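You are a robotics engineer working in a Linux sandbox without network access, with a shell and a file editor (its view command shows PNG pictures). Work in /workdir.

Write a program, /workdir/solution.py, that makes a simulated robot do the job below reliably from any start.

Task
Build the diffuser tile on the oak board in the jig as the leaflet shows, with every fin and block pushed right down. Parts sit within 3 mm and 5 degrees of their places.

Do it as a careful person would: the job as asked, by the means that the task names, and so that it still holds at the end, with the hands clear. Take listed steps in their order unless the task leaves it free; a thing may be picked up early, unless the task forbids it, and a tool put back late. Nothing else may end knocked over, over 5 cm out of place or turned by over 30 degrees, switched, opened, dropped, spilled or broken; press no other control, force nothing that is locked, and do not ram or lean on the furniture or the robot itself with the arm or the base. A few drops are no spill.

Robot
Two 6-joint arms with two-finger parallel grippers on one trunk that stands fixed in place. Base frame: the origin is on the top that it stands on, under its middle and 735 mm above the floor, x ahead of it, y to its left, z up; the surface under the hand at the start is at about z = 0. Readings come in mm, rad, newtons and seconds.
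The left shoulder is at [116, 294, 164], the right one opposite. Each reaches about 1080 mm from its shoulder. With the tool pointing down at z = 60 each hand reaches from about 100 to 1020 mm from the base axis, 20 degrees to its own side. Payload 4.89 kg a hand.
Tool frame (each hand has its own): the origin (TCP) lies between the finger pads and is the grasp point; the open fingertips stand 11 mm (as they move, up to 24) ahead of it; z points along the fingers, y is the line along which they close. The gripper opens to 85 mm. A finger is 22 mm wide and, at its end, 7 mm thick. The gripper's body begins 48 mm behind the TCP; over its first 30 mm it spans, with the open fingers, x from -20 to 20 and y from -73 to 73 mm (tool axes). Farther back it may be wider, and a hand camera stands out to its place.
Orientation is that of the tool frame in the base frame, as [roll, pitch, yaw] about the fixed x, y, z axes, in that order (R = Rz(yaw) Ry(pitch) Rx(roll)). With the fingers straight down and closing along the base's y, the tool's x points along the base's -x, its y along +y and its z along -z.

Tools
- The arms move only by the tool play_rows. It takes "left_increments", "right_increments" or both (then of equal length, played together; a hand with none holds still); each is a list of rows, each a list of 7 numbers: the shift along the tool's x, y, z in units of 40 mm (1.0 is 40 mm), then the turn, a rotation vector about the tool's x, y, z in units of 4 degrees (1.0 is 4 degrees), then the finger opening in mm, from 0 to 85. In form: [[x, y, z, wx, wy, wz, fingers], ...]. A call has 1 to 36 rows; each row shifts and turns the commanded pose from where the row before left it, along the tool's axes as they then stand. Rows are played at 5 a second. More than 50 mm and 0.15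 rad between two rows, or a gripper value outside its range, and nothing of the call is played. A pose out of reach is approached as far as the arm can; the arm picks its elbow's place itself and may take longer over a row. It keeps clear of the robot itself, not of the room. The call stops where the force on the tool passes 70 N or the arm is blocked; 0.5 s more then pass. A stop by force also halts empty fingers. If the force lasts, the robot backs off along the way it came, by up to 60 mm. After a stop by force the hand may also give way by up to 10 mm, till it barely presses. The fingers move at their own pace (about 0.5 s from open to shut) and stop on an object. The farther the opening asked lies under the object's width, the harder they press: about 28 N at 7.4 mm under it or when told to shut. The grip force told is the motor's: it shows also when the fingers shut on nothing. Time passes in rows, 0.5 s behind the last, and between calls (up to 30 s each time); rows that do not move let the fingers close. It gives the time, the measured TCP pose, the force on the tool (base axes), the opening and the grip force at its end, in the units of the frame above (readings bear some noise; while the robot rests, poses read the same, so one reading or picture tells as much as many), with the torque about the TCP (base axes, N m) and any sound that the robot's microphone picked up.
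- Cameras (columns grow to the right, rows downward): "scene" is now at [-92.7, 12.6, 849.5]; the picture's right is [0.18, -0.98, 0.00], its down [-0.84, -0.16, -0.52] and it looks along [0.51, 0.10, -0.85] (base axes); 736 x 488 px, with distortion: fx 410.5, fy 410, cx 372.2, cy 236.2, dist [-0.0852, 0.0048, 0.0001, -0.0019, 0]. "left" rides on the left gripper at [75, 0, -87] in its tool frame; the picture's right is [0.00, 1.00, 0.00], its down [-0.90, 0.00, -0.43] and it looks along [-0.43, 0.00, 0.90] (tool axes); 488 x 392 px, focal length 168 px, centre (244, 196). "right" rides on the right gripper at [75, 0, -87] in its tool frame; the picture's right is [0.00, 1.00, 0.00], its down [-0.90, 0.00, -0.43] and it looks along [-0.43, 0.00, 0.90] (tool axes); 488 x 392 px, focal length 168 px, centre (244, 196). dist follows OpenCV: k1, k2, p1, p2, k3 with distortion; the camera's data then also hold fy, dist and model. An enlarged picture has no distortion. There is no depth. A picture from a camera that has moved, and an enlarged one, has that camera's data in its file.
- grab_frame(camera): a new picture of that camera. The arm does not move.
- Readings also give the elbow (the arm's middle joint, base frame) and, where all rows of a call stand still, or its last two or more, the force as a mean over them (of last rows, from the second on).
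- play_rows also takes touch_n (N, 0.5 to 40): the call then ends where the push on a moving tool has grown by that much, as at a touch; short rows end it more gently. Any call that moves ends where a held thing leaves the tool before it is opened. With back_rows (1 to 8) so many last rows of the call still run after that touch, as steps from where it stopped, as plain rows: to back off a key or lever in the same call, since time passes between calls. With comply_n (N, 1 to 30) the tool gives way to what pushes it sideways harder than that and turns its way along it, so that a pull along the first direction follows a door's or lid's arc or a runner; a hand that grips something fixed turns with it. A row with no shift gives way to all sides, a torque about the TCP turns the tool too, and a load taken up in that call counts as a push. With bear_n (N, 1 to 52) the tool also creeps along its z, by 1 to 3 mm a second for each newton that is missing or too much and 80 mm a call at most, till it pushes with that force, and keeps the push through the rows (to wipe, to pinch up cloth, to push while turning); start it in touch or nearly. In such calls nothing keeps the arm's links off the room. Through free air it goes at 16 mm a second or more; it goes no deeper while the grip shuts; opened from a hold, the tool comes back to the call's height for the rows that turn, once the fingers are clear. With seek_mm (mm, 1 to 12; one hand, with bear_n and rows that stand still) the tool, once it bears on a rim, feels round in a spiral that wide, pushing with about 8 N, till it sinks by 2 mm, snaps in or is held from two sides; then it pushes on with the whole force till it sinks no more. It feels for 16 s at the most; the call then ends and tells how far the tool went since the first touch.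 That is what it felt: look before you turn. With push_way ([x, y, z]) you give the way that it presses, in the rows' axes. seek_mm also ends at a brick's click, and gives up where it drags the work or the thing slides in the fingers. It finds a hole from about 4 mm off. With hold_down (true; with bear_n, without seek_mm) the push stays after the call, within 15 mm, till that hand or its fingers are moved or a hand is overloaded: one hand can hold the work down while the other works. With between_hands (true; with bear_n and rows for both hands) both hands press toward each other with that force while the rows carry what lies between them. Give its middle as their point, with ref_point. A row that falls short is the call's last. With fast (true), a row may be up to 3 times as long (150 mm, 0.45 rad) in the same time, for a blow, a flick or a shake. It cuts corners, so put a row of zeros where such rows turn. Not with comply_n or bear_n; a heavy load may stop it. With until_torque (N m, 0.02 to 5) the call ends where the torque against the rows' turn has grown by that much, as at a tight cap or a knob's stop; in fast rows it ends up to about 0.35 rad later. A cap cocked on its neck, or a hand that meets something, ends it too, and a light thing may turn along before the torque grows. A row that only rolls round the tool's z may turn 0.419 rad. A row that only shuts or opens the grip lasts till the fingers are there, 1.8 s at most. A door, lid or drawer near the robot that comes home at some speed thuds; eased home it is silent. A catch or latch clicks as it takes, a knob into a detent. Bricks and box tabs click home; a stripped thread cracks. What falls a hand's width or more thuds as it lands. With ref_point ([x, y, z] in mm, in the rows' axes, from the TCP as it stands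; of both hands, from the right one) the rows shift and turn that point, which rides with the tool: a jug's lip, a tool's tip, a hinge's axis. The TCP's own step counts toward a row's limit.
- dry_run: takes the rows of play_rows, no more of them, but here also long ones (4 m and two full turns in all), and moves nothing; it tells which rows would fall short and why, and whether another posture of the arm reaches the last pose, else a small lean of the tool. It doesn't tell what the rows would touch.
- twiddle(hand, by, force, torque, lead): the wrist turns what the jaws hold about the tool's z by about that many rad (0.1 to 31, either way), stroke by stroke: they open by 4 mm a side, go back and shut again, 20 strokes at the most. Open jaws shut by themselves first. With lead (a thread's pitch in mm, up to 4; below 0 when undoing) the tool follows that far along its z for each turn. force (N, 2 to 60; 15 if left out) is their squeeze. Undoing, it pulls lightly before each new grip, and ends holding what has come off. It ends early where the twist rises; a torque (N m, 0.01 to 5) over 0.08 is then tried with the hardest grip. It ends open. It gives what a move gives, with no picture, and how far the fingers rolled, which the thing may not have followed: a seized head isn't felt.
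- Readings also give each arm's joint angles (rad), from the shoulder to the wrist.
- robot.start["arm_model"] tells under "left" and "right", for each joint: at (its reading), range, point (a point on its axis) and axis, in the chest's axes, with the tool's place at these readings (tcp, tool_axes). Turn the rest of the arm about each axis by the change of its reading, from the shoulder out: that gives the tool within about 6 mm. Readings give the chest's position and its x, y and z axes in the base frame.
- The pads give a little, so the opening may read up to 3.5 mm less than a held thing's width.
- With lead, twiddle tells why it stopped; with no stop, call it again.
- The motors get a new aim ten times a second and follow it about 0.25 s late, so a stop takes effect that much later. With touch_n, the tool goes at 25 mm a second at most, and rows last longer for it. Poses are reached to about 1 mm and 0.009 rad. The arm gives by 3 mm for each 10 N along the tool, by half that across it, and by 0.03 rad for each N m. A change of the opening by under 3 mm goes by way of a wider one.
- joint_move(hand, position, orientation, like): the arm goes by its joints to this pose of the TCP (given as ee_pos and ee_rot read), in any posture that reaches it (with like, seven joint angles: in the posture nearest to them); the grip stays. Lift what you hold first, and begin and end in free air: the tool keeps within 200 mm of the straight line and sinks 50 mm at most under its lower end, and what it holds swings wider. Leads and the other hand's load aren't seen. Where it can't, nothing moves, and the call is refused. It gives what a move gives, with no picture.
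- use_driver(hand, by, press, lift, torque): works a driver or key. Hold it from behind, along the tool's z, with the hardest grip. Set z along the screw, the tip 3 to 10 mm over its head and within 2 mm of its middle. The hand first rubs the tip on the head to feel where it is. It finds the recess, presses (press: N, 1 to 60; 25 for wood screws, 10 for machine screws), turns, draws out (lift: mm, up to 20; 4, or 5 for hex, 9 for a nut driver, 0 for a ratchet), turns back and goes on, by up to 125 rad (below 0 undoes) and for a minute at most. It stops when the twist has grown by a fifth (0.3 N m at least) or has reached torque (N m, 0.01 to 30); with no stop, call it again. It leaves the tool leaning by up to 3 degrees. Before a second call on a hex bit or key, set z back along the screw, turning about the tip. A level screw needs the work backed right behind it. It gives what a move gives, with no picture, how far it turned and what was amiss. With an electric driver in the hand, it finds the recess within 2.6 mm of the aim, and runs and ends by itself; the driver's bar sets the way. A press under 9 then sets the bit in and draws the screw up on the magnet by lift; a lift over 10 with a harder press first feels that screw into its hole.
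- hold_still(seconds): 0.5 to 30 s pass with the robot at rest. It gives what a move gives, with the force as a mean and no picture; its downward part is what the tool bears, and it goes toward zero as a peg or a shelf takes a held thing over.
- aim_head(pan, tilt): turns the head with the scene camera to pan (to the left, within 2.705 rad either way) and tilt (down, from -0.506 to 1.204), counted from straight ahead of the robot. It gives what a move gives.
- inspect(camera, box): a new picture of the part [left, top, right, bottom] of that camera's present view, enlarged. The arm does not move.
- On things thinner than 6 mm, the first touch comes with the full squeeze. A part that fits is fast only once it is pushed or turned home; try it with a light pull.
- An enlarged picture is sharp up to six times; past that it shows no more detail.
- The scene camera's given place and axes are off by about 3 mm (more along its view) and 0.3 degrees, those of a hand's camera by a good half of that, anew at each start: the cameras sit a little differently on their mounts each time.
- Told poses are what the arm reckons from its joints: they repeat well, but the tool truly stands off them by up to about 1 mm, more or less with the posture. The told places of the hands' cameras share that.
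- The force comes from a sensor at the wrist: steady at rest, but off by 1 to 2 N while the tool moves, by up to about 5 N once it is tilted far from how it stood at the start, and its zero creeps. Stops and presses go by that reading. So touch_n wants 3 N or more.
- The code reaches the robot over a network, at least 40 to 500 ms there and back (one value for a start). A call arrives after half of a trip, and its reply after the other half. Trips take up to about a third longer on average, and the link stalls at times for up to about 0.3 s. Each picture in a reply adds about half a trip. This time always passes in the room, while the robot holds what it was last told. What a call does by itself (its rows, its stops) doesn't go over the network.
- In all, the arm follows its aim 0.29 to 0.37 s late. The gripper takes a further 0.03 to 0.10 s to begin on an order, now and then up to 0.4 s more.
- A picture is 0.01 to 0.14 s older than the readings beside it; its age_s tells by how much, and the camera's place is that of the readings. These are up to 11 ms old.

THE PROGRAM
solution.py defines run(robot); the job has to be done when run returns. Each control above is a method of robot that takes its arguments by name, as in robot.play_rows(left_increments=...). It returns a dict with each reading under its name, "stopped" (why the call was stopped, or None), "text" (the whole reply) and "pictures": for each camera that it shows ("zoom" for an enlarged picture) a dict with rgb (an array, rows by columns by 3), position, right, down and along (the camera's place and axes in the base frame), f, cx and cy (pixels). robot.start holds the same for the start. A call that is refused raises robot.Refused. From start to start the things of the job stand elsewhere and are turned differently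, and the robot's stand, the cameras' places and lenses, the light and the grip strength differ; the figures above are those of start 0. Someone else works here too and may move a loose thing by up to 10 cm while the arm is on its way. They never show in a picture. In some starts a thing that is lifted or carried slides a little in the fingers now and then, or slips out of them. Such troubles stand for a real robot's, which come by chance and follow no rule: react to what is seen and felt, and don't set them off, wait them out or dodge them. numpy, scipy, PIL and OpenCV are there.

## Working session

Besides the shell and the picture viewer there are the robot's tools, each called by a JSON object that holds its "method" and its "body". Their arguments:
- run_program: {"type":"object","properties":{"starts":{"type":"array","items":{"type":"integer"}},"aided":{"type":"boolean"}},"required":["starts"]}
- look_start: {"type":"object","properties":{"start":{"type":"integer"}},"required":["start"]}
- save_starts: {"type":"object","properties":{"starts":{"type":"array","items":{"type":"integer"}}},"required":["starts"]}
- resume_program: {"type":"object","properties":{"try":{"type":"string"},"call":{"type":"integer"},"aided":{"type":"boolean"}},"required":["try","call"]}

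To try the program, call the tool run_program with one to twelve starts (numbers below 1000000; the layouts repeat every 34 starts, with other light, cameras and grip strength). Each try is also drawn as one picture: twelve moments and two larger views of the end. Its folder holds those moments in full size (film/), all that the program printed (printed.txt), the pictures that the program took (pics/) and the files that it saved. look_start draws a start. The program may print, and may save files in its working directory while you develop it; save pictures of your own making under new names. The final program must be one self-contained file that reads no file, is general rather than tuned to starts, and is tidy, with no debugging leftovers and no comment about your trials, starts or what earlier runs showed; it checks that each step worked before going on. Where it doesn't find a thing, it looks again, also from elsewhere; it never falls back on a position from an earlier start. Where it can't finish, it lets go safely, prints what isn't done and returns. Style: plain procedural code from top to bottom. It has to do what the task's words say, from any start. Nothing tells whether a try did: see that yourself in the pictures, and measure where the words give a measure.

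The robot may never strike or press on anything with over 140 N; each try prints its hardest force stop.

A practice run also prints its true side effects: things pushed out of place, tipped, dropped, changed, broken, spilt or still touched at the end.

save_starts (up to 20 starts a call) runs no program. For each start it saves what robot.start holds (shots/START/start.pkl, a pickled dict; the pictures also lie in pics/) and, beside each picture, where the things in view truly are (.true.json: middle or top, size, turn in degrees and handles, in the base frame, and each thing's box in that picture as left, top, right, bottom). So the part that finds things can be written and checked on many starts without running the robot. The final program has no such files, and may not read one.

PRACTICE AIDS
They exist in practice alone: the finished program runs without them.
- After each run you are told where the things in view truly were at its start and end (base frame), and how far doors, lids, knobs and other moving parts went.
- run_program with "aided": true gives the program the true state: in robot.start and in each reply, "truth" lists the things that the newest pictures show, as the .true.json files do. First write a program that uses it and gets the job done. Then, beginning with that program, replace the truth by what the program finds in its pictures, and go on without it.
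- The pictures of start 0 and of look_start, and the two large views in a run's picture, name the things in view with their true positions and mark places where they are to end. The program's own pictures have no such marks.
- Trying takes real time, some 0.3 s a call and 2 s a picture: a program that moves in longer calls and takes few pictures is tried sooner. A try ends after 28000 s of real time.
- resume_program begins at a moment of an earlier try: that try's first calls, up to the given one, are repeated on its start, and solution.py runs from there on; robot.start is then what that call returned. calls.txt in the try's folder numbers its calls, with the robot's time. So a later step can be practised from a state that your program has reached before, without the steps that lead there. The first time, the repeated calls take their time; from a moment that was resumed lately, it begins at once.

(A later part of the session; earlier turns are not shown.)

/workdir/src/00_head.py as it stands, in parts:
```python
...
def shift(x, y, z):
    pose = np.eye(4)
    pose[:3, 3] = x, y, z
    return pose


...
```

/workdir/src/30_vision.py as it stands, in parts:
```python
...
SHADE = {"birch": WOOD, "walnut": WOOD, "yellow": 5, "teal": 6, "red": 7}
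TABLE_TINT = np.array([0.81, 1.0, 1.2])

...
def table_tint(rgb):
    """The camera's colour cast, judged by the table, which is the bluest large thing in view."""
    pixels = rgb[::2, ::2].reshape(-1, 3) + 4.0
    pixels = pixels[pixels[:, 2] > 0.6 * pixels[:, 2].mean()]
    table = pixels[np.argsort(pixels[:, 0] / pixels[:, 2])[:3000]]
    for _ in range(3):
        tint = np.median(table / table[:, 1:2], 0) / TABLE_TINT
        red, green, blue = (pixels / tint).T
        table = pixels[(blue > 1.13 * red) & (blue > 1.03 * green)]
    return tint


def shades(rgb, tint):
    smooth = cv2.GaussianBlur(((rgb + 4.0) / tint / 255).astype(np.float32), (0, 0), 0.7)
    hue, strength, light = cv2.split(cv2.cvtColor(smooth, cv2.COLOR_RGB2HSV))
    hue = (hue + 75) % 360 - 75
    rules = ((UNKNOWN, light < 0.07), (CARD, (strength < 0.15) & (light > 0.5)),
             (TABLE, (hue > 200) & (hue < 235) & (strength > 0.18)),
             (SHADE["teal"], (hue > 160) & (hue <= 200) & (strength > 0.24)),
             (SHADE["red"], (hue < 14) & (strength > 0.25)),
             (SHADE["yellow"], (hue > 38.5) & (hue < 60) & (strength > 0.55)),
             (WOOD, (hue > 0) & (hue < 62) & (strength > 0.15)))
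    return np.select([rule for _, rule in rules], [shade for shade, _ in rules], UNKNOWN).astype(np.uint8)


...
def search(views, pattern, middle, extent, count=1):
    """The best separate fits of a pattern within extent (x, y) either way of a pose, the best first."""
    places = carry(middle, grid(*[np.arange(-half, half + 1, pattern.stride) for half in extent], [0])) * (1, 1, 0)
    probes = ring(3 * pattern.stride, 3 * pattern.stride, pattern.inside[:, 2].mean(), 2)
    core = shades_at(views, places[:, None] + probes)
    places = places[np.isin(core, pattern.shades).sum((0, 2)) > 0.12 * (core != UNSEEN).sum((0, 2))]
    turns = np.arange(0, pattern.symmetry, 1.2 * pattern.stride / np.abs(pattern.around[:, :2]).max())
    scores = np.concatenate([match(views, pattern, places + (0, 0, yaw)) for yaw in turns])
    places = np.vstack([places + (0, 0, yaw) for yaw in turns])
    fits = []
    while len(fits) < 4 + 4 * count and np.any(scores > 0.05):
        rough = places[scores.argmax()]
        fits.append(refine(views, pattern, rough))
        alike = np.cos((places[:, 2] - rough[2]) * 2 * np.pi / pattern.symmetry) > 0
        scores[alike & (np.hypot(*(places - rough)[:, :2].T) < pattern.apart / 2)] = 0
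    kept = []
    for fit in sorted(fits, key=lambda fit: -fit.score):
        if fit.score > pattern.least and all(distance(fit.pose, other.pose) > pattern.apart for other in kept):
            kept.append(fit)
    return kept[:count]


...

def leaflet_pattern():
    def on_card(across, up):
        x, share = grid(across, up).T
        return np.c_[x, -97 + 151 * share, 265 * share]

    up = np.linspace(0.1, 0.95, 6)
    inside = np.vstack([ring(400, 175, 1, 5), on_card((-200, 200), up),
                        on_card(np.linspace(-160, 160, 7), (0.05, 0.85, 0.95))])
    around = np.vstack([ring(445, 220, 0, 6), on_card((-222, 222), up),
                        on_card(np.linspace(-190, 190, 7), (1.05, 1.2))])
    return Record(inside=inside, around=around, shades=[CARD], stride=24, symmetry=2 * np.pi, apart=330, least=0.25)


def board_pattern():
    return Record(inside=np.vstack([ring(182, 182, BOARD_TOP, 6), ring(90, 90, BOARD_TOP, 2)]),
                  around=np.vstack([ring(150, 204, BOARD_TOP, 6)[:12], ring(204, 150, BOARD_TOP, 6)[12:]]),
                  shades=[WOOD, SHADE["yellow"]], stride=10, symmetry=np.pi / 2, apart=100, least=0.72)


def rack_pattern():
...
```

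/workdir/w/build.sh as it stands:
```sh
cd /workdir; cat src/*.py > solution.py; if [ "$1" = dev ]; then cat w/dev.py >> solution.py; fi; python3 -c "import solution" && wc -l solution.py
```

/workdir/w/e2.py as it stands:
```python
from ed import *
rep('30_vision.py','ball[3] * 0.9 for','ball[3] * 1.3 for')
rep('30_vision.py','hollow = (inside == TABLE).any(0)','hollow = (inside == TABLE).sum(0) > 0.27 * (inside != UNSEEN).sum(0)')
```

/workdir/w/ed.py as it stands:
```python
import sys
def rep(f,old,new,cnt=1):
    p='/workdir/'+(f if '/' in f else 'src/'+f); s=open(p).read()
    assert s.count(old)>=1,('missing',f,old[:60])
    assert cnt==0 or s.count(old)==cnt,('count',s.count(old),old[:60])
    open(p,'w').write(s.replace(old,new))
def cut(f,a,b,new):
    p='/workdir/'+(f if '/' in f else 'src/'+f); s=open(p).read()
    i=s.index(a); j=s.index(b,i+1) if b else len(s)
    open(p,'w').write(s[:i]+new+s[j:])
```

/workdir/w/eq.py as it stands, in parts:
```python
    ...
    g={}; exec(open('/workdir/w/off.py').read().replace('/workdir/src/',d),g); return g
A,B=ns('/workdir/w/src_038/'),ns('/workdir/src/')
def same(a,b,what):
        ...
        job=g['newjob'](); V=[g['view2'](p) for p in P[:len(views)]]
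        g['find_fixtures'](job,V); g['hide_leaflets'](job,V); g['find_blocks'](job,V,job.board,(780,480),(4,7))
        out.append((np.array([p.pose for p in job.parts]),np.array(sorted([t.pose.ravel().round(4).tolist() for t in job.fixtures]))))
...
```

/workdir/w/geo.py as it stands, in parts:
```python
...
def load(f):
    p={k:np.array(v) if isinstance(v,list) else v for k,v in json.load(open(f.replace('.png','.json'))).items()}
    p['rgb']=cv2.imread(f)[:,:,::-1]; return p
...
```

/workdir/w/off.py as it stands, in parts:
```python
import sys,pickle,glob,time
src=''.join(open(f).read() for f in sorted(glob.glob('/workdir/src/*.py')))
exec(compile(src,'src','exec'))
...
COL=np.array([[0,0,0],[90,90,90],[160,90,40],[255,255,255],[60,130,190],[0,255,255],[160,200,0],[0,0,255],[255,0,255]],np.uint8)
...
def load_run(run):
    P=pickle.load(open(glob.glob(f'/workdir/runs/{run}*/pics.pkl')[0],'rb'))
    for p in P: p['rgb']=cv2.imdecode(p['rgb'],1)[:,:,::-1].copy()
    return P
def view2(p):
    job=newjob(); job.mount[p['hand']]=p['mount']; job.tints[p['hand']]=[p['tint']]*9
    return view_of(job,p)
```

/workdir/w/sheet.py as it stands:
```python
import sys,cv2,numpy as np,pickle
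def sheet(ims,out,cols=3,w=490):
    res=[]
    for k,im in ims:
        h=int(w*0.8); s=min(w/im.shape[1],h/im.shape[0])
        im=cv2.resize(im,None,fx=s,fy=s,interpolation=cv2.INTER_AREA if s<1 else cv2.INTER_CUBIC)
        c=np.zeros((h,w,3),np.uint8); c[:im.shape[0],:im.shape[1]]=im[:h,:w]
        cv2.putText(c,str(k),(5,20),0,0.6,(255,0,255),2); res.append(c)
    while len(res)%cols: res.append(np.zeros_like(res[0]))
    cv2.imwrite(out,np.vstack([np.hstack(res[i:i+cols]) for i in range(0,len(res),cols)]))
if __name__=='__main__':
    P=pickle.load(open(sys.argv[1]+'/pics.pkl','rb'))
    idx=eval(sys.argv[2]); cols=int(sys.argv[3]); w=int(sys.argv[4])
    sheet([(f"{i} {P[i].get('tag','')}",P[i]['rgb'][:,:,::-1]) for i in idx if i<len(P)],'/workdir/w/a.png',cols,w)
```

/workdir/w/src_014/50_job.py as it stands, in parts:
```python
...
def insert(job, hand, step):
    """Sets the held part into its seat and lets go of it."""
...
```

```bash
cd /workdir && cat > w/t57.py <<'EOF'
exec(open('/workdir/w/off.py').read())
import zlib,os
for d in sys.argv[1:]:
    run=os.path.basename(d)
    try: S,F=pickle.load(open(f'/workdir/runs/{run}/states.pkl','rb')); n=len(pickle.loads(zlib.decompress(S['views'])))
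    except Exception: continue
    P=pickle.load(open(f'/workdir/runs/{run}/pics.pkl','rb'))[:n]
    for p in P: p['rgb']=cv2.imdecode(p['rgb'],1)[:,:,::-1].copy()
    V=[view2(p) for p in P]
    table = shift(520, 0, 0), (680, 850)
    pat=board_pattern(); pat.least=0.3; b=search(V,pat,*table,2)
    pat=rack_pattern(); pat.least=0.3; r=search(V,pat,b[0].pose,(450,350),3)
    print(run,n,'board',[round(float(f.score),2) for f in b],'racks',[round(float(f.score),2) for f in r],P[0]['tint'].round(2).tolist(),P[5]['tint'].round(2).tolist(),flush=True)
EOF
export OMP_NUM_THREADS=1; (timeout 550 python w/t57.py runs/031_* runs/032_* runs/025_* > w/a.txt & timeout 550 python w/t57.py runs/036_* runs/038_* > w/o2.txt; wait); cat w/a.txt w/o2.txt
```

```text
031_start215 11 board [0.95, 0.51] racks [0.91, 0.9, 0.55] [1.24, 1.0, 0.85] [1.1, 1.0, 0.9]
031_start5008 11 board [0.69, 0.53] racks [0.82, 0.77, 0.65] [1.05, 1.0, 0.9] [1.13, 1.0, 0.86]
031_start5010 11 board [1.0, 0.7] racks [0.99, 0.93, 0.56] [1.05, 1.0, 0.96] [0.99, 1.0, 1.0]
031_start5029 11 board [1.0, 0.67] racks [0.99, 0.85, 0.49] [1.1, 1.0, 0.89] [1.09, 1.0, 0.91]
031_start5051 11 board [1.0, 0.67] racks [1.0, 0.89, 0.47] [1.1, 1.0, 0.94] [1.07, 1.0, 0.93]
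031_start5065 11 board [0.99, 0.62] racks [1.0, 0.86, 0.49] [1.05, 1.0, 0.94] [1.15, 1.0, 0.9]
031_start5068 11 board [1.0, 0.61] racks [1.0, 0.79, 0.48] [0.98, 1.0, 0.99] [0.94, 1.0, 1.02]
031_start5073 11 board [0.94, 0.54] racks [0.95, 0.77, 0.55] [1.1, 1.0, 0.93] [1.04, 1.0, 1.01]
031_start5081 11 board [0.98, 0.58] racks [0.97, 0.78, 0.55] [1.1, 1.0, 0.94] [1.02, 1.0, 0.98]
031_start5093 11 board [1.0, 0.56] racks [0.94, 0.93, 0.52] [1.17, 1.0, 0.92] [1.03, 1.0, 0.97]
032_start5003 11 board [0.98, 0.6] racks [0.97, 0.91, 0.54] [1.06, 1.0, 0.97] [1.06, 1.0, 0.94]
032_start5011 11 board [1.0, 0.65] racks [1.0, 0.95, 0.55] [1.08, 1.0, 0.9] [1.14, 1.0, 0.86]
032_start5014 11 board [0.96, 0.62] racks [0.94, 0.87, 0.57] [1.1, 1.0, 0.89] [1.07, 1.0, 0.91]
032_start5019 11 board [0.98, 0.56] racks [0.94, 0.84, 0.65] [1.08, 1.0, 0.91] [1.03, 1.0, 0.93]
032_start5023 11 board [1.0, 0.66] racks [0.99, 0.89, 0.49] [1.09, 1.0, 0.88] [1.09, 1.0, 0.89]
032_start5062 11 board [1.0, 0.63] racks [1.0, 0.9, 0.51] [1.03, 1.0, 0.97] [1.06, 1.0, 0.96]
032_start5095 11 board [0.98, 0.55] racks [0.97, 0.87, 0.56] [1.07, 1.0, 0.96] [0.97, 1.0, 1.02]
025_start204 11 board [1.0, 0.49] racks [1.0, 0.89, 0.52] [1.03, 1.0, 0.93] [1.01, 1.0, 0.95]
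025_start205 11 board [1.0, 0.7] racks [1.0, 0.91, 0.49] [1.05, 1.0, 0.94] [1.05, 1.0, 0.94]
025_start206 11 board [1.0, 0.66] racks [1.0, 0.85, 0.49] [1.04, 1.0, 0.91] [0.95, 1.0, 0.96]
025_start207 11 board [0.98, 0.67] racks [0.97, 0.91, 0.63] [1.05, 1.0, 0.92] [1.08, 1.0, 0.91]
025_start208 11 board [1.0, 0.74] racks [0.99, 0.82, 0.63] [1.05, 1.0, 0.97] [0.98, 1.0, 0.99]
025_start209 11 board [1.0, 0.59] racks [0.97, 0.87, 0.5] [1.08, 1.0, 0.92] [1.02, 1.0, 0.96]
025_start210 11 board [1.0, 0.58] racks [0.98, 0.9, 0.52] [1.09, 1.0, 0.94] [1.02, 1.0, 0.96]
025_start211 11 board [1.0, 0.55] racks [0.98, 0.86, 0.49] [1.12, 1.0, 0.91] [1.11, 1.0, 0.94]
025_start212 11 board [0.95, 0.59] racks [0.97, 0.91, 0.56] [1.1, 1.0, 0.91] [1.06, 1.0, 0.94]
025_start213 11 board [1.0, 0.57] racks [0.92, 0.8, 0.61] [1.02, 1.0, 1.0] [1.04, 1.0, 0.97]
025_start214 11 board [1.0, 0.58] racks [0.98, 0.83, 0.52] [1.03, 1.0, 0.95] [1.03, 1.0, 0.94]
025_start215 11 board [0.99, 0.52] racks [0.94, 0.9, 0.54] [1.0, 1.0, 1.0] [1.1, 1.0, 0.9]
036_start6019 11 board [1.0, 0.57] racks [1.0, 0.79, 0.47] [1.0, 1.0, 0.97] [1.1, 1.0, 0.92]
036_start6020 11 board [0.98, 0.57] racks [0.98, 0.92, 0.57] [1.08, 1.0, 0.95] [0.92, 1.0, 1.05]
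036_start6021 11 board [0.99, 0.71] racks [0.95, 0.85, 0.62] [1.02, 1.0, 0.96] [0.99, 1.0, 0.98]
036_start6023 11 board [1.0, 0.61] racks [0.98, 0.94, 0.52] [1.14, 1.0, 0.86] [1.11, 1.0, 0.89]
036_start6027 11 board [0.99, 0.62] racks [0.98, 0.92, 0.63] [1.06, 1.0, 0.92] [1.09, 1.0, 0.9]
036_start6028 11 board [0.99, 0.6] racks [0.94, 0.9, 0.51] [1.11, 1.0, 0.87] [1.11, 1.0, 0.87]
036_start6030 11 board [0.98, 0.68] racks [0.96, 0.89, 0.54] [1.12, 1.0, 0.9] [1.09, 1.0, 0.91]
036_start6035 11 board [0.95, 0.68] racks [0.98, 0.91, 0.58] [1.05, 1.0, 0.9] [1.02, 1.0, 0.91]
036_start6039 11 board [1.0, 0.76] racks [0.96, 0.75, 0.57] [1.02, 1.0, 0.94] [1.02, 1.0, 0.93]
036_start6043 11 board [1.0, 0.62] racks [0.9, 0.82, 0.49] [1.05, 1.0, 0.96] [1.11, 1.0, 0.93]
036_start6046 11 board [0.98, 0.56] racks [0.98, 0.92, 0.55] [1.05, 1.0, 0.96] [1.02, 1.0, 0.97]
036_start6049 11 board [1.0, 0.61] racks [0.99, 0.82, 0.54] [1.04, 1.0, 1.0] [1.02, 1.0, 0.94]
038_start6019 11 board [1.0, 0.56] racks [1.0, 0.79, 0.47] [1.0, 1.0, 0.97] [1.09, 1.0, 0.92]
038_start6022 11 board [1.0, 0.66] racks [0.97, 0.84, 0.59] [1.04, 1.0, 0.95] [1.11, 1.0, 0.92]
038_start6024 11 board [0.98, 0.5] racks [0.98, 0.89, 0.51] [1.13, 1.0, 0.89] [0.94, 1.0, 0.99]
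038_start6025 11 board [1.0, 0.61] racks [0.99, 0.9, 0.46] [1.07, 1.0, 0.88] [1.06, 1.0, 0.89]
038_start6026 11 board [0.97, 0.64] racks [0.95, 0.86, 0.57] [1.07, 1.0, 0.95] [1.1, 1.0, 0.92]
038_start6029 11 board [1.0, 0.54] racks [0.99, 0.83, 0.49] [1.03, 1.0, 0.97] [1.06, 1.0, 0.98]
038_start6030 11 board [0.98, 0.66] racks [0.96, 0.88, 0.54] [1.12, 1.0, 0.9] [1.09, 1.0, 0.91]
038_start6033 11 board [1.0, 0.54] racks [0.98, 0.78, 0.53] [1.02, 1.0, 0.98] [1.0, 1.0, 1.01]
038_start6035 11 board [0.94, 0.64] racks [0.99, 0.87, 0.59] [1.05, 1.0, 0.9] [1.02, 1.0, 0.91]
038_start6049 11 board [0.99, 0.65] racks [0.99, 0.83, 0.53] [1.04, 1.0, 1.0] [1.02, 1.0, 0.94]
```

```bash
cd /workdir && cat > w/t58.py <<'EOF'
exec(open('/workdir/w/off.py').read())
P=load_run(sys.argv[1]); ims=[]
for k in eval(sys.argv[2]):
    v=view2(P[k]); ims+=[(k,P[k]['rgb'][:,:,::-1]),(k,COL[v.shades])]
sheet(ims,'/workdir/w/o.png',4,400)
EOF
python w/t58.py 031_start5008 "[0,1,4,5,8,9]"
```

```text
(no output)
```

View /workdir/w/o.png

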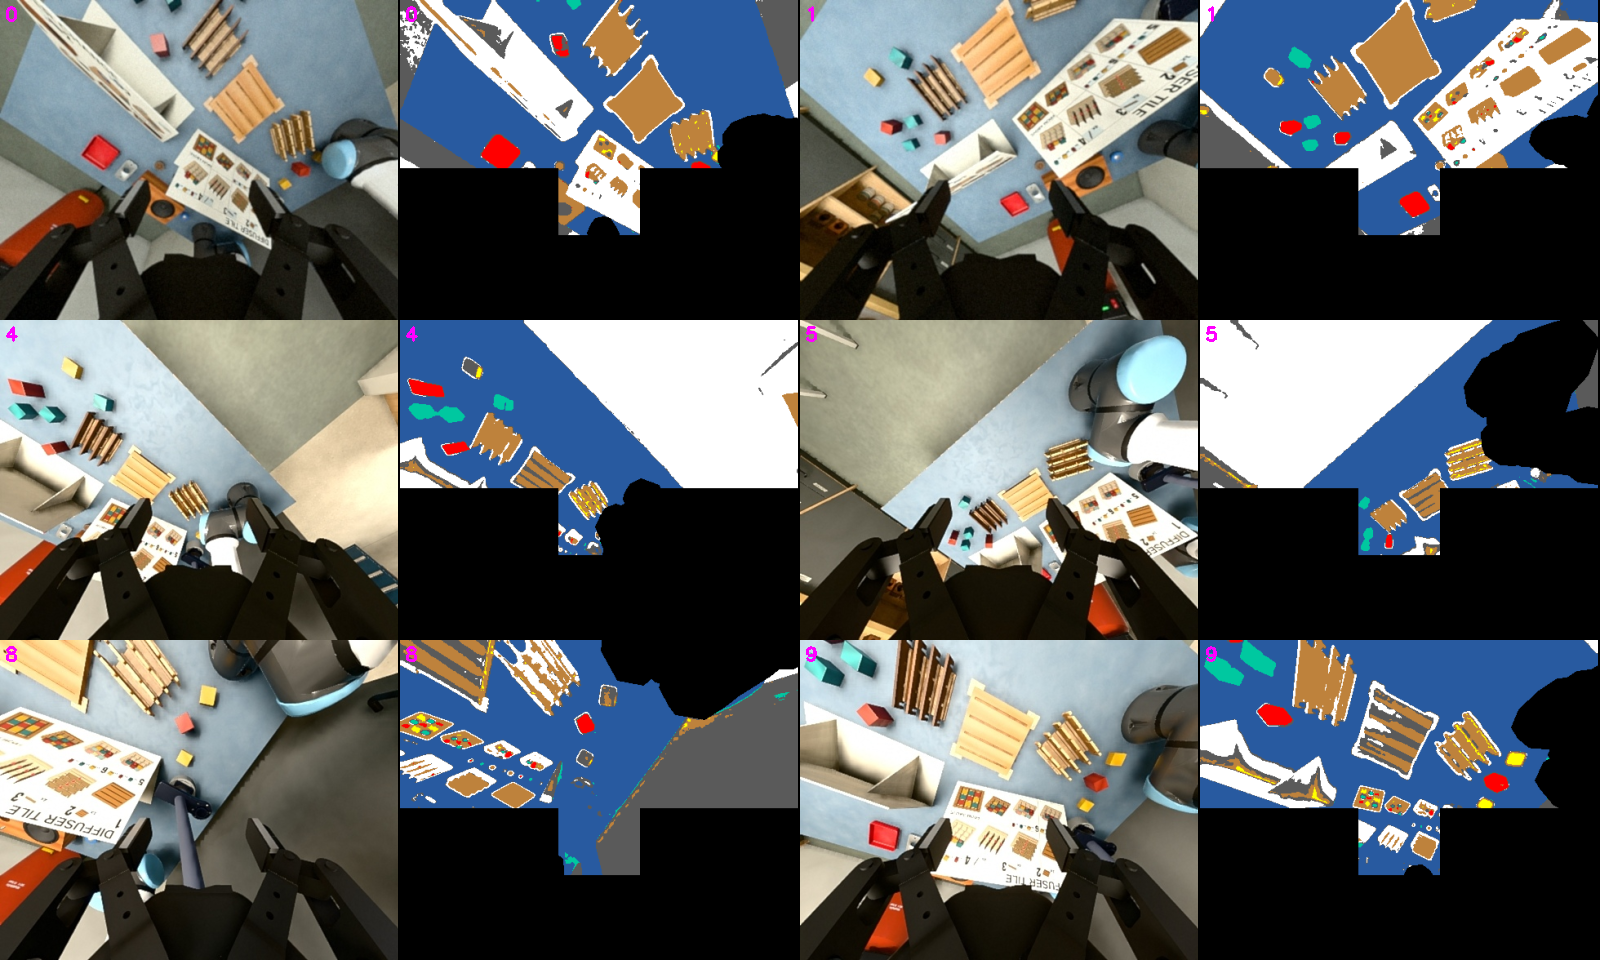

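```bash
cd /workdir && cat > w/t59.py <<'EOF'
exec(open('/workdir/w/off.py').read())
P=load_run('031_start5008')
for k,pts in ((9,[(245,125),(250,110),(240,135),(388,118),(385,150),(230,225),(180,40),(280,260)]),(8,[(100,120),(60,160),(252,68),(225,142),(30,20),(130,160)])):
    for x,y in pts: print(k,(x,y),P[k]['rgb'][y-1:y+2,x-1:x+2].reshape(-1,3).mean(0))
    print(np.bincount(P[k]['rgb'][:200,:,0].ravel(),minlength=256)[235:])
EOF
python w/t59.py
```

```text
9 (245, 125) [254.4 223.7 150.2]
9 (250, 110) [254.6 218.  143.6]
9 (240, 135) [255.  237.7 167.9]
9 (388, 118) [115.2 132.2 139.2]
9 (385, 150) [251.  185.7  17.2]
9 (230, 225) [254.7 253.8 243.1]
9 (180, 40) [61.3 30.2  5.8]
9 (280, 260) [194.6 145.9  88.7]
[ 118   96  128  101  112  121  124  126  120  140  134  164  157  202  244  345  538  825 1231 2521 8147]
8 (100, 120) [255.  254.  248.2]
8 (60, 160) [253.3 254.  237.6]
8 (252, 68) [254.9 225.  104.1]
8 (225, 142) [253.6 230.3 105.1]
8 (30, 20) [254.3 215.4 142.7]
8 (130, 160) [193.8 191.6 177.2]
[  199   195   171   194   220   167   196   188   194   169   183   210   254   236   313   397   674  1154  1757  3617 12667]
```

```bash
cd /workdir && cat > w/e1.py <<'EOF'
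import sys; sys.path.insert(0,'/workdir/w')
from ed import *
f='30_vision.py'
rep(f,'''    smooth = cv2.GaussianBlur(((rgb + 4.0) / tint / 255).astype(np.float32), (0, 0), 0.7)
''','''    """Sorts the pixels by colour; a channel that is clipped by glare counts as no darker than the other two."""
    balanced = (rgb + 4.0) / tint / 255
    balanced = np.where(rgb > GLARE, balanced.max(2, keepdims=True), balanced)
    smooth = cv2.GaussianBlur(balanced.astype(np.float32), (0, 0), 0.7)
''')
rep(f,'(hue > 38.5) & (hue < 60)','(hue > 38.5) & (hue < 61)')
rep(f,'''TABLE_TINT = np.array([0.81, 1.0, 1.2])''','''TABLE_TINT, GLARE = np.array([0.81, 1.0, 1.2]), 250''')
rep(f,'''    pixels = pixels[pixels[:, 2] > 0.6 * pixels[:, 2].mean()]
''','''    pixels = pixels[(pixels[:, 2] > 0.6 * pixels[:, 2].mean()) & (pixels[:, 0] < GLARE)]
''')
EOF
python w/e1.py && cat > w/t57.py <<'EOF'
import sys,glob,pickle,zlib,numpy as np,time,os,cv2
def ns(d):
    g={}; exec(open('/workdir/w/off.py').read().replace('/workdir/src/',d),g); return g
A,B=ns('/workdir/w/src_038/'),ns('/workdir/src/')
for d in sys.argv[1:]:
    run=os.path.basename(d)
    try: S,F=pickle.load(open(f'/workdir/runs/{run}/states.pkl','rb')); n=len(pickle.loads(zlib.decompress(S['views'])))
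    except Exception: continue
    P=pickle.load(open(f'/workdir/runs/{run}/pics.pkl','rb'))[:n]
    for p in P: p['rgb']=cv2.imdecode(p['rgb'],1)[:,:,::-1].copy()
    clip=np.mean([(p['rgb'][:200].max(2)>250).mean() for p in P])
    if clip<0.012: print(run,'clip %.3f'%clip); continue
    for g in (A,B):
        job=g['newjob'](); V=[g['view_of'](job,dict(p,f=p['f'])) for p in P]
        table = g['shift'](520, 0, 0), (680, 850)
        pat=g['board_pattern'](); pat.least=0.3; b=g['search'](V,pat,*table,2)
        pat=g['rack_pattern'](); pat.least=0.3; r=g['search'](V,pat,b[0].pose,(450,350),3)
        l=[f for f in g['search'](V,g['leaflet_pattern'](),*table,4) if 150<g['distance'](f.pose,b[0].pose)<480]
        ok=g['find_fixtures'](job,V); s=''
        if ok: g['hide_leaflets'](job,V); s=''.join(p.kind[0] for p in g['find_blocks'](job,V,job.board,(780,480),(4,7)))
        print(run,'clip %.3f'%clip,'board',[round(float(f.score),2) for f in b],'racks',[round(float(f.score),2) for f in r],'leaf',[round(float(f.score),2) for f in l],ok,s,flush=True)
EOF
export OMP_NUM_THREADS=1; (timeout 560 python w/t57.py runs/031_* runs/032_* runs/025_* > w/a.txt & timeout 560 python w/t57.py runs/036_* runs/038_* > w/o2.txt; wait); cat w/a.txt w/o2.txt
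```

```text
031_start215 clip 0.042 board [0.95, 0.51] racks [0.91, 0.9, 0.55] leaf [0.82, 0.64] True yyytttrrr
031_start215 clip 0.042 board [0.95, 0.51] racks [0.92, 0.9, 0.55] leaf [0.84, 0.68] True yyytttrrr
031_start5008 clip 0.093 board [0.68, 0.53] racks [0.82, 0.77, 0.65] leaf [0.5, 0.42, 0.41] False 
031_start5008 clip 0.093 board [0.83, 0.56] racks [0.88, 0.75, 0.6] leaf [0.86, 0.81, 0.42] True yyytttrrr
031_start5010 clip 0.003
031_start5029 clip 0.043 board [1.0, 0.68] racks [0.99, 0.85, 0.49] leaf [0.81, 0.6] True yyytttrrr
031_start5029 clip 0.043 board [1.0, 0.65] racks [0.99, 0.85, 0.48] leaf [0.84, 0.66] True yyytttrrr
031_start5051 clip 0.000
031_start5065 clip 0.069 board [0.99, 0.62] racks [0.99, 0.85, 0.49] leaf [0.75, 0.69, 0.44] True yyytttrrr
031_start5065 clip 0.069 board [0.98, 0.62] racks [0.99, 0.85, 0.49] leaf [0.77, 0.72, 0.44] True yyytttrrr
031_start5068 clip 0.003
031_start5073 clip 0.069 board [0.93, 0.55] racks [0.95, 0.77, 0.56] leaf [0.88, 0.79] True yyytttrrr
031_start5073 clip 0.069 board [0.95, 0.55] racks [0.95, 0.76, 0.55] leaf [0.88, 0.83] True yyytttrrr
031_start5081 clip 0.016 board [0.98, 0.58] racks [0.96, 0.79, 0.55] leaf [0.77, 0.74] True yyytttrrr
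031_start5081 clip 0.016 board [0.98, 0.58] racks [0.97, 0.79, 0.55] leaf [0.77, 0.74] True yyytttrrr
031_start5093 clip 0.042 board [1.0, 0.56] racks [0.94, 0.93, 0.52] leaf [0.77, 0.73] True yyytttrrr
031_start5093 clip 0.042 board [1.0, 0.56] racks [0.94, 0.93, 0.52] leaf [0.77, 0.74] True yyytttrrr
032_start5003 clip 0.064 board [0.98, 0.6] racks [0.97, 0.91, 0.53] leaf [0.78, 0.77] True yyytttrrr
032_start5003 clip 0.064 board [0.98, 0.6] racks [0.97, 0.91, 0.53] leaf [0.79, 0.75] True yyytttrrr
032_start5011 clip 0.034 board [1.0, 0.65] racks [0.99, 0.95, 0.55] leaf [0.79, 0.62] True yyytttrrr
032_start5011 clip 0.034 board [1.0, 0.65] racks [0.99, 0.95, 0.55] leaf [0.82, 0.72] True yyytttrrr
032_start5014 clip 0.048 board [0.96, 0.61] racks [0.93, 0.87, 0.57] leaf [0.82, 0.75] True yyytttrrr
032_start5014 clip 0.048 board [0.96, 0.62] racks [0.93, 0.87, 0.56] leaf [0.82, 0.76] True yyytttrrr
032_start5019 clip 0.002
032_start5023 clip 0.004
032_start5062 clip 0.008
032_start5095 clip 0.040 board [0.98, 0.55] racks [0.97, 0.87, 0.56] leaf [0.83, 0.75] True yyytttrrr
032_start5095 clip 0.040 board [0.98, 0.55] racks [0.97, 0.87, 0.56] leaf [0.83, 0.75] True yyytttrrr
025_start204 clip 0.004
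025_start205 clip 0.000
025_start206 clip 0.019 board [1.0, 0.68] racks [0.99, 0.85, 0.5] leaf [0.77, 0.76] True yyytttrrr
025_start206 clip 0.019 board [1.0, 0.68] racks [0.99, 0.85, 0.5] leaf [0.77, 0.76] True yyytttrrr
025_start207 clip 0.015 board [0.98, 0.67] racks [0.96, 0.91, 0.62] leaf [0.86, 0.76] True yyytttrrr
036_start6019 clip 0.001
036_start6020 clip 0.056 board [0.98, 0.57] racks [0.98, 0.92, 0.56] leaf [0.87, 0.77] True yyytttrrr
036_start6020 clip 0.056 board [0.98, 0.57] racks [0.98, 0.92, 0.56] leaf [0.88, 0.76] True yyytttrrr
036_start6021 clip 0.031 board [0.99, 0.71] racks [0.95, 0.85, 0.62] leaf [0.91, 0.77] True yyytttrrr
036_start6021 clip 0.031 board [0.99, 0.71] racks [0.95, 0.85, 0.62] leaf [0.91, 0.77] True yyytttrrr
036_start6023 clip 0.004
036_start6027 clip 0.007
036_start6028 clip 0.069 board [0.99, 0.6] racks [0.94, 0.9, 0.51] leaf [0.82, 0.67] True yyytttrrr
036_start6028 clip 0.069 board [0.99, 0.6] racks [0.94, 0.9, 0.5] leaf [0.84, 0.76] True yyytttrrr
036_start6030 clip 0.030 board [0.98, 0.68] racks [0.96, 0.89, 0.54] leaf [0.91, 0.71] True yyytttrrr
036_start6030 clip 0.030 board [0.98, 0.68] racks [0.96, 0.89, 0.54] leaf [0.91, 0.71] True yyytttrrr
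036_start6035 clip 0.030 board [0.95, 0.68] racks [0.98, 0.91, 0.59] leaf [0.83, 0.77] True yyytttrrr
036_start6035 clip 0.030 board [0.95, 0.68] racks [0.98, 0.91, 0.59] leaf [0.85, 0.77] True yyytttrrr
036_start6039 clip 0.012
036_start6043 clip 0.054 board [0.99, 0.62] racks [0.9, 0.82, 0.5] leaf [0.85, 0.64] True yyytttrrr
036_start6043 clip 0.054 board [1.0, 0.62] racks [0.93, 0.82, 0.5] leaf [0.86, 0.7] True yyytttrrr
036_start6046 clip 0.009
036_start6049 clip 0.029 board [1.0, 0.61] racks [0.99, 0.82, 0.53] leaf [0.85, 0.73] True yyytttrrr
036_start6049 clip 0.029 board [1.0, 0.61] racks [0.99, 0.82, 0.53] leaf [0.85, 0.73] True yyytttrrr
038_start6019 clip 0.001
038_start6022 clip 0.014 board [1.0, 0.67] racks [0.97, 0.84, 0.59] leaf [0.92, 0.79] True yyytttrrr
038_start6022 clip 0.014 board [1.0, 0.67] racks [0.97, 0.84, 0.59] leaf [0.92, 0.79] True yyytttrrr
038_start6024 clip 0.026 board [0.98, 0.5] racks [0.98, 0.89, 0.5] leaf [0.87, 0.76] True yyytttrrr
038_start6024 clip 0.026 board [0.98, 0.5] racks [0.98, 0.89, 0.5] leaf [0.87, 0.78] True yyytttrrr
038_start6025 clip 0.003
038_start6026 clip 0.007
038_start6029 clip 0.025 board [1.0, 0.54] racks [0.99, 0.83, 0.49] leaf [0.9, 0.72, 0.29] True yyytttrrr
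038_start6029 clip 0.025 board [1.0, 0.54] racks [0.99, 0.83, 0.49] leaf [0.9, 0.74, 0.29] True yyytttrrr
038_start6030 clip 0.030 board [0.98, 0.67] racks [0.96, 0.88, 0.54] leaf [0.9, 0.73] True yyytttrrr
038_start6030 clip 0.030 board [0.98, 0.67] racks [0.96, 0.88, 0.54] leaf [0.9, 0.74] True yyytttrrr
038_start6033 clip 0.016 board [1.0, 0.54] racks [0.98, 0.78, 0.53] leaf [0.86, 0.78] True yyytttrrr
038_start6033 clip 0.016 board [1.0, 0.54] racks [0.98, 0.78, 0.53] leaf [0.86, 0.78] True yyytttrrr
038_start6035 clip 0.022 board [0.94, 0.64] racks [0.99, 0.86, 0.59] leaf [0.84, 0.75] True yyytttrrr
038_start6035 clip 0.022 board [0.94, 0.64] racks [0.99, 0.86, 0.59] leaf [0.84, 0.75] True yyytttrrr
```

```bash
cd /workdir && sed -i 's/LOG, PICS, LIMIT, INJECT = \[\], \[\], 1200, .*/LOG, PICS, LIMIT, INJECT = [], [], 1500, 0.2/; s/^PERTURB = .*/PERTURB = 0/; s/^ONLY = .*/ONLY = None/' w/dev.py && sh w/build.sh dev && awk 'length>120' src/*.py | wc -l
```

```text
1729 solution.py
0
```

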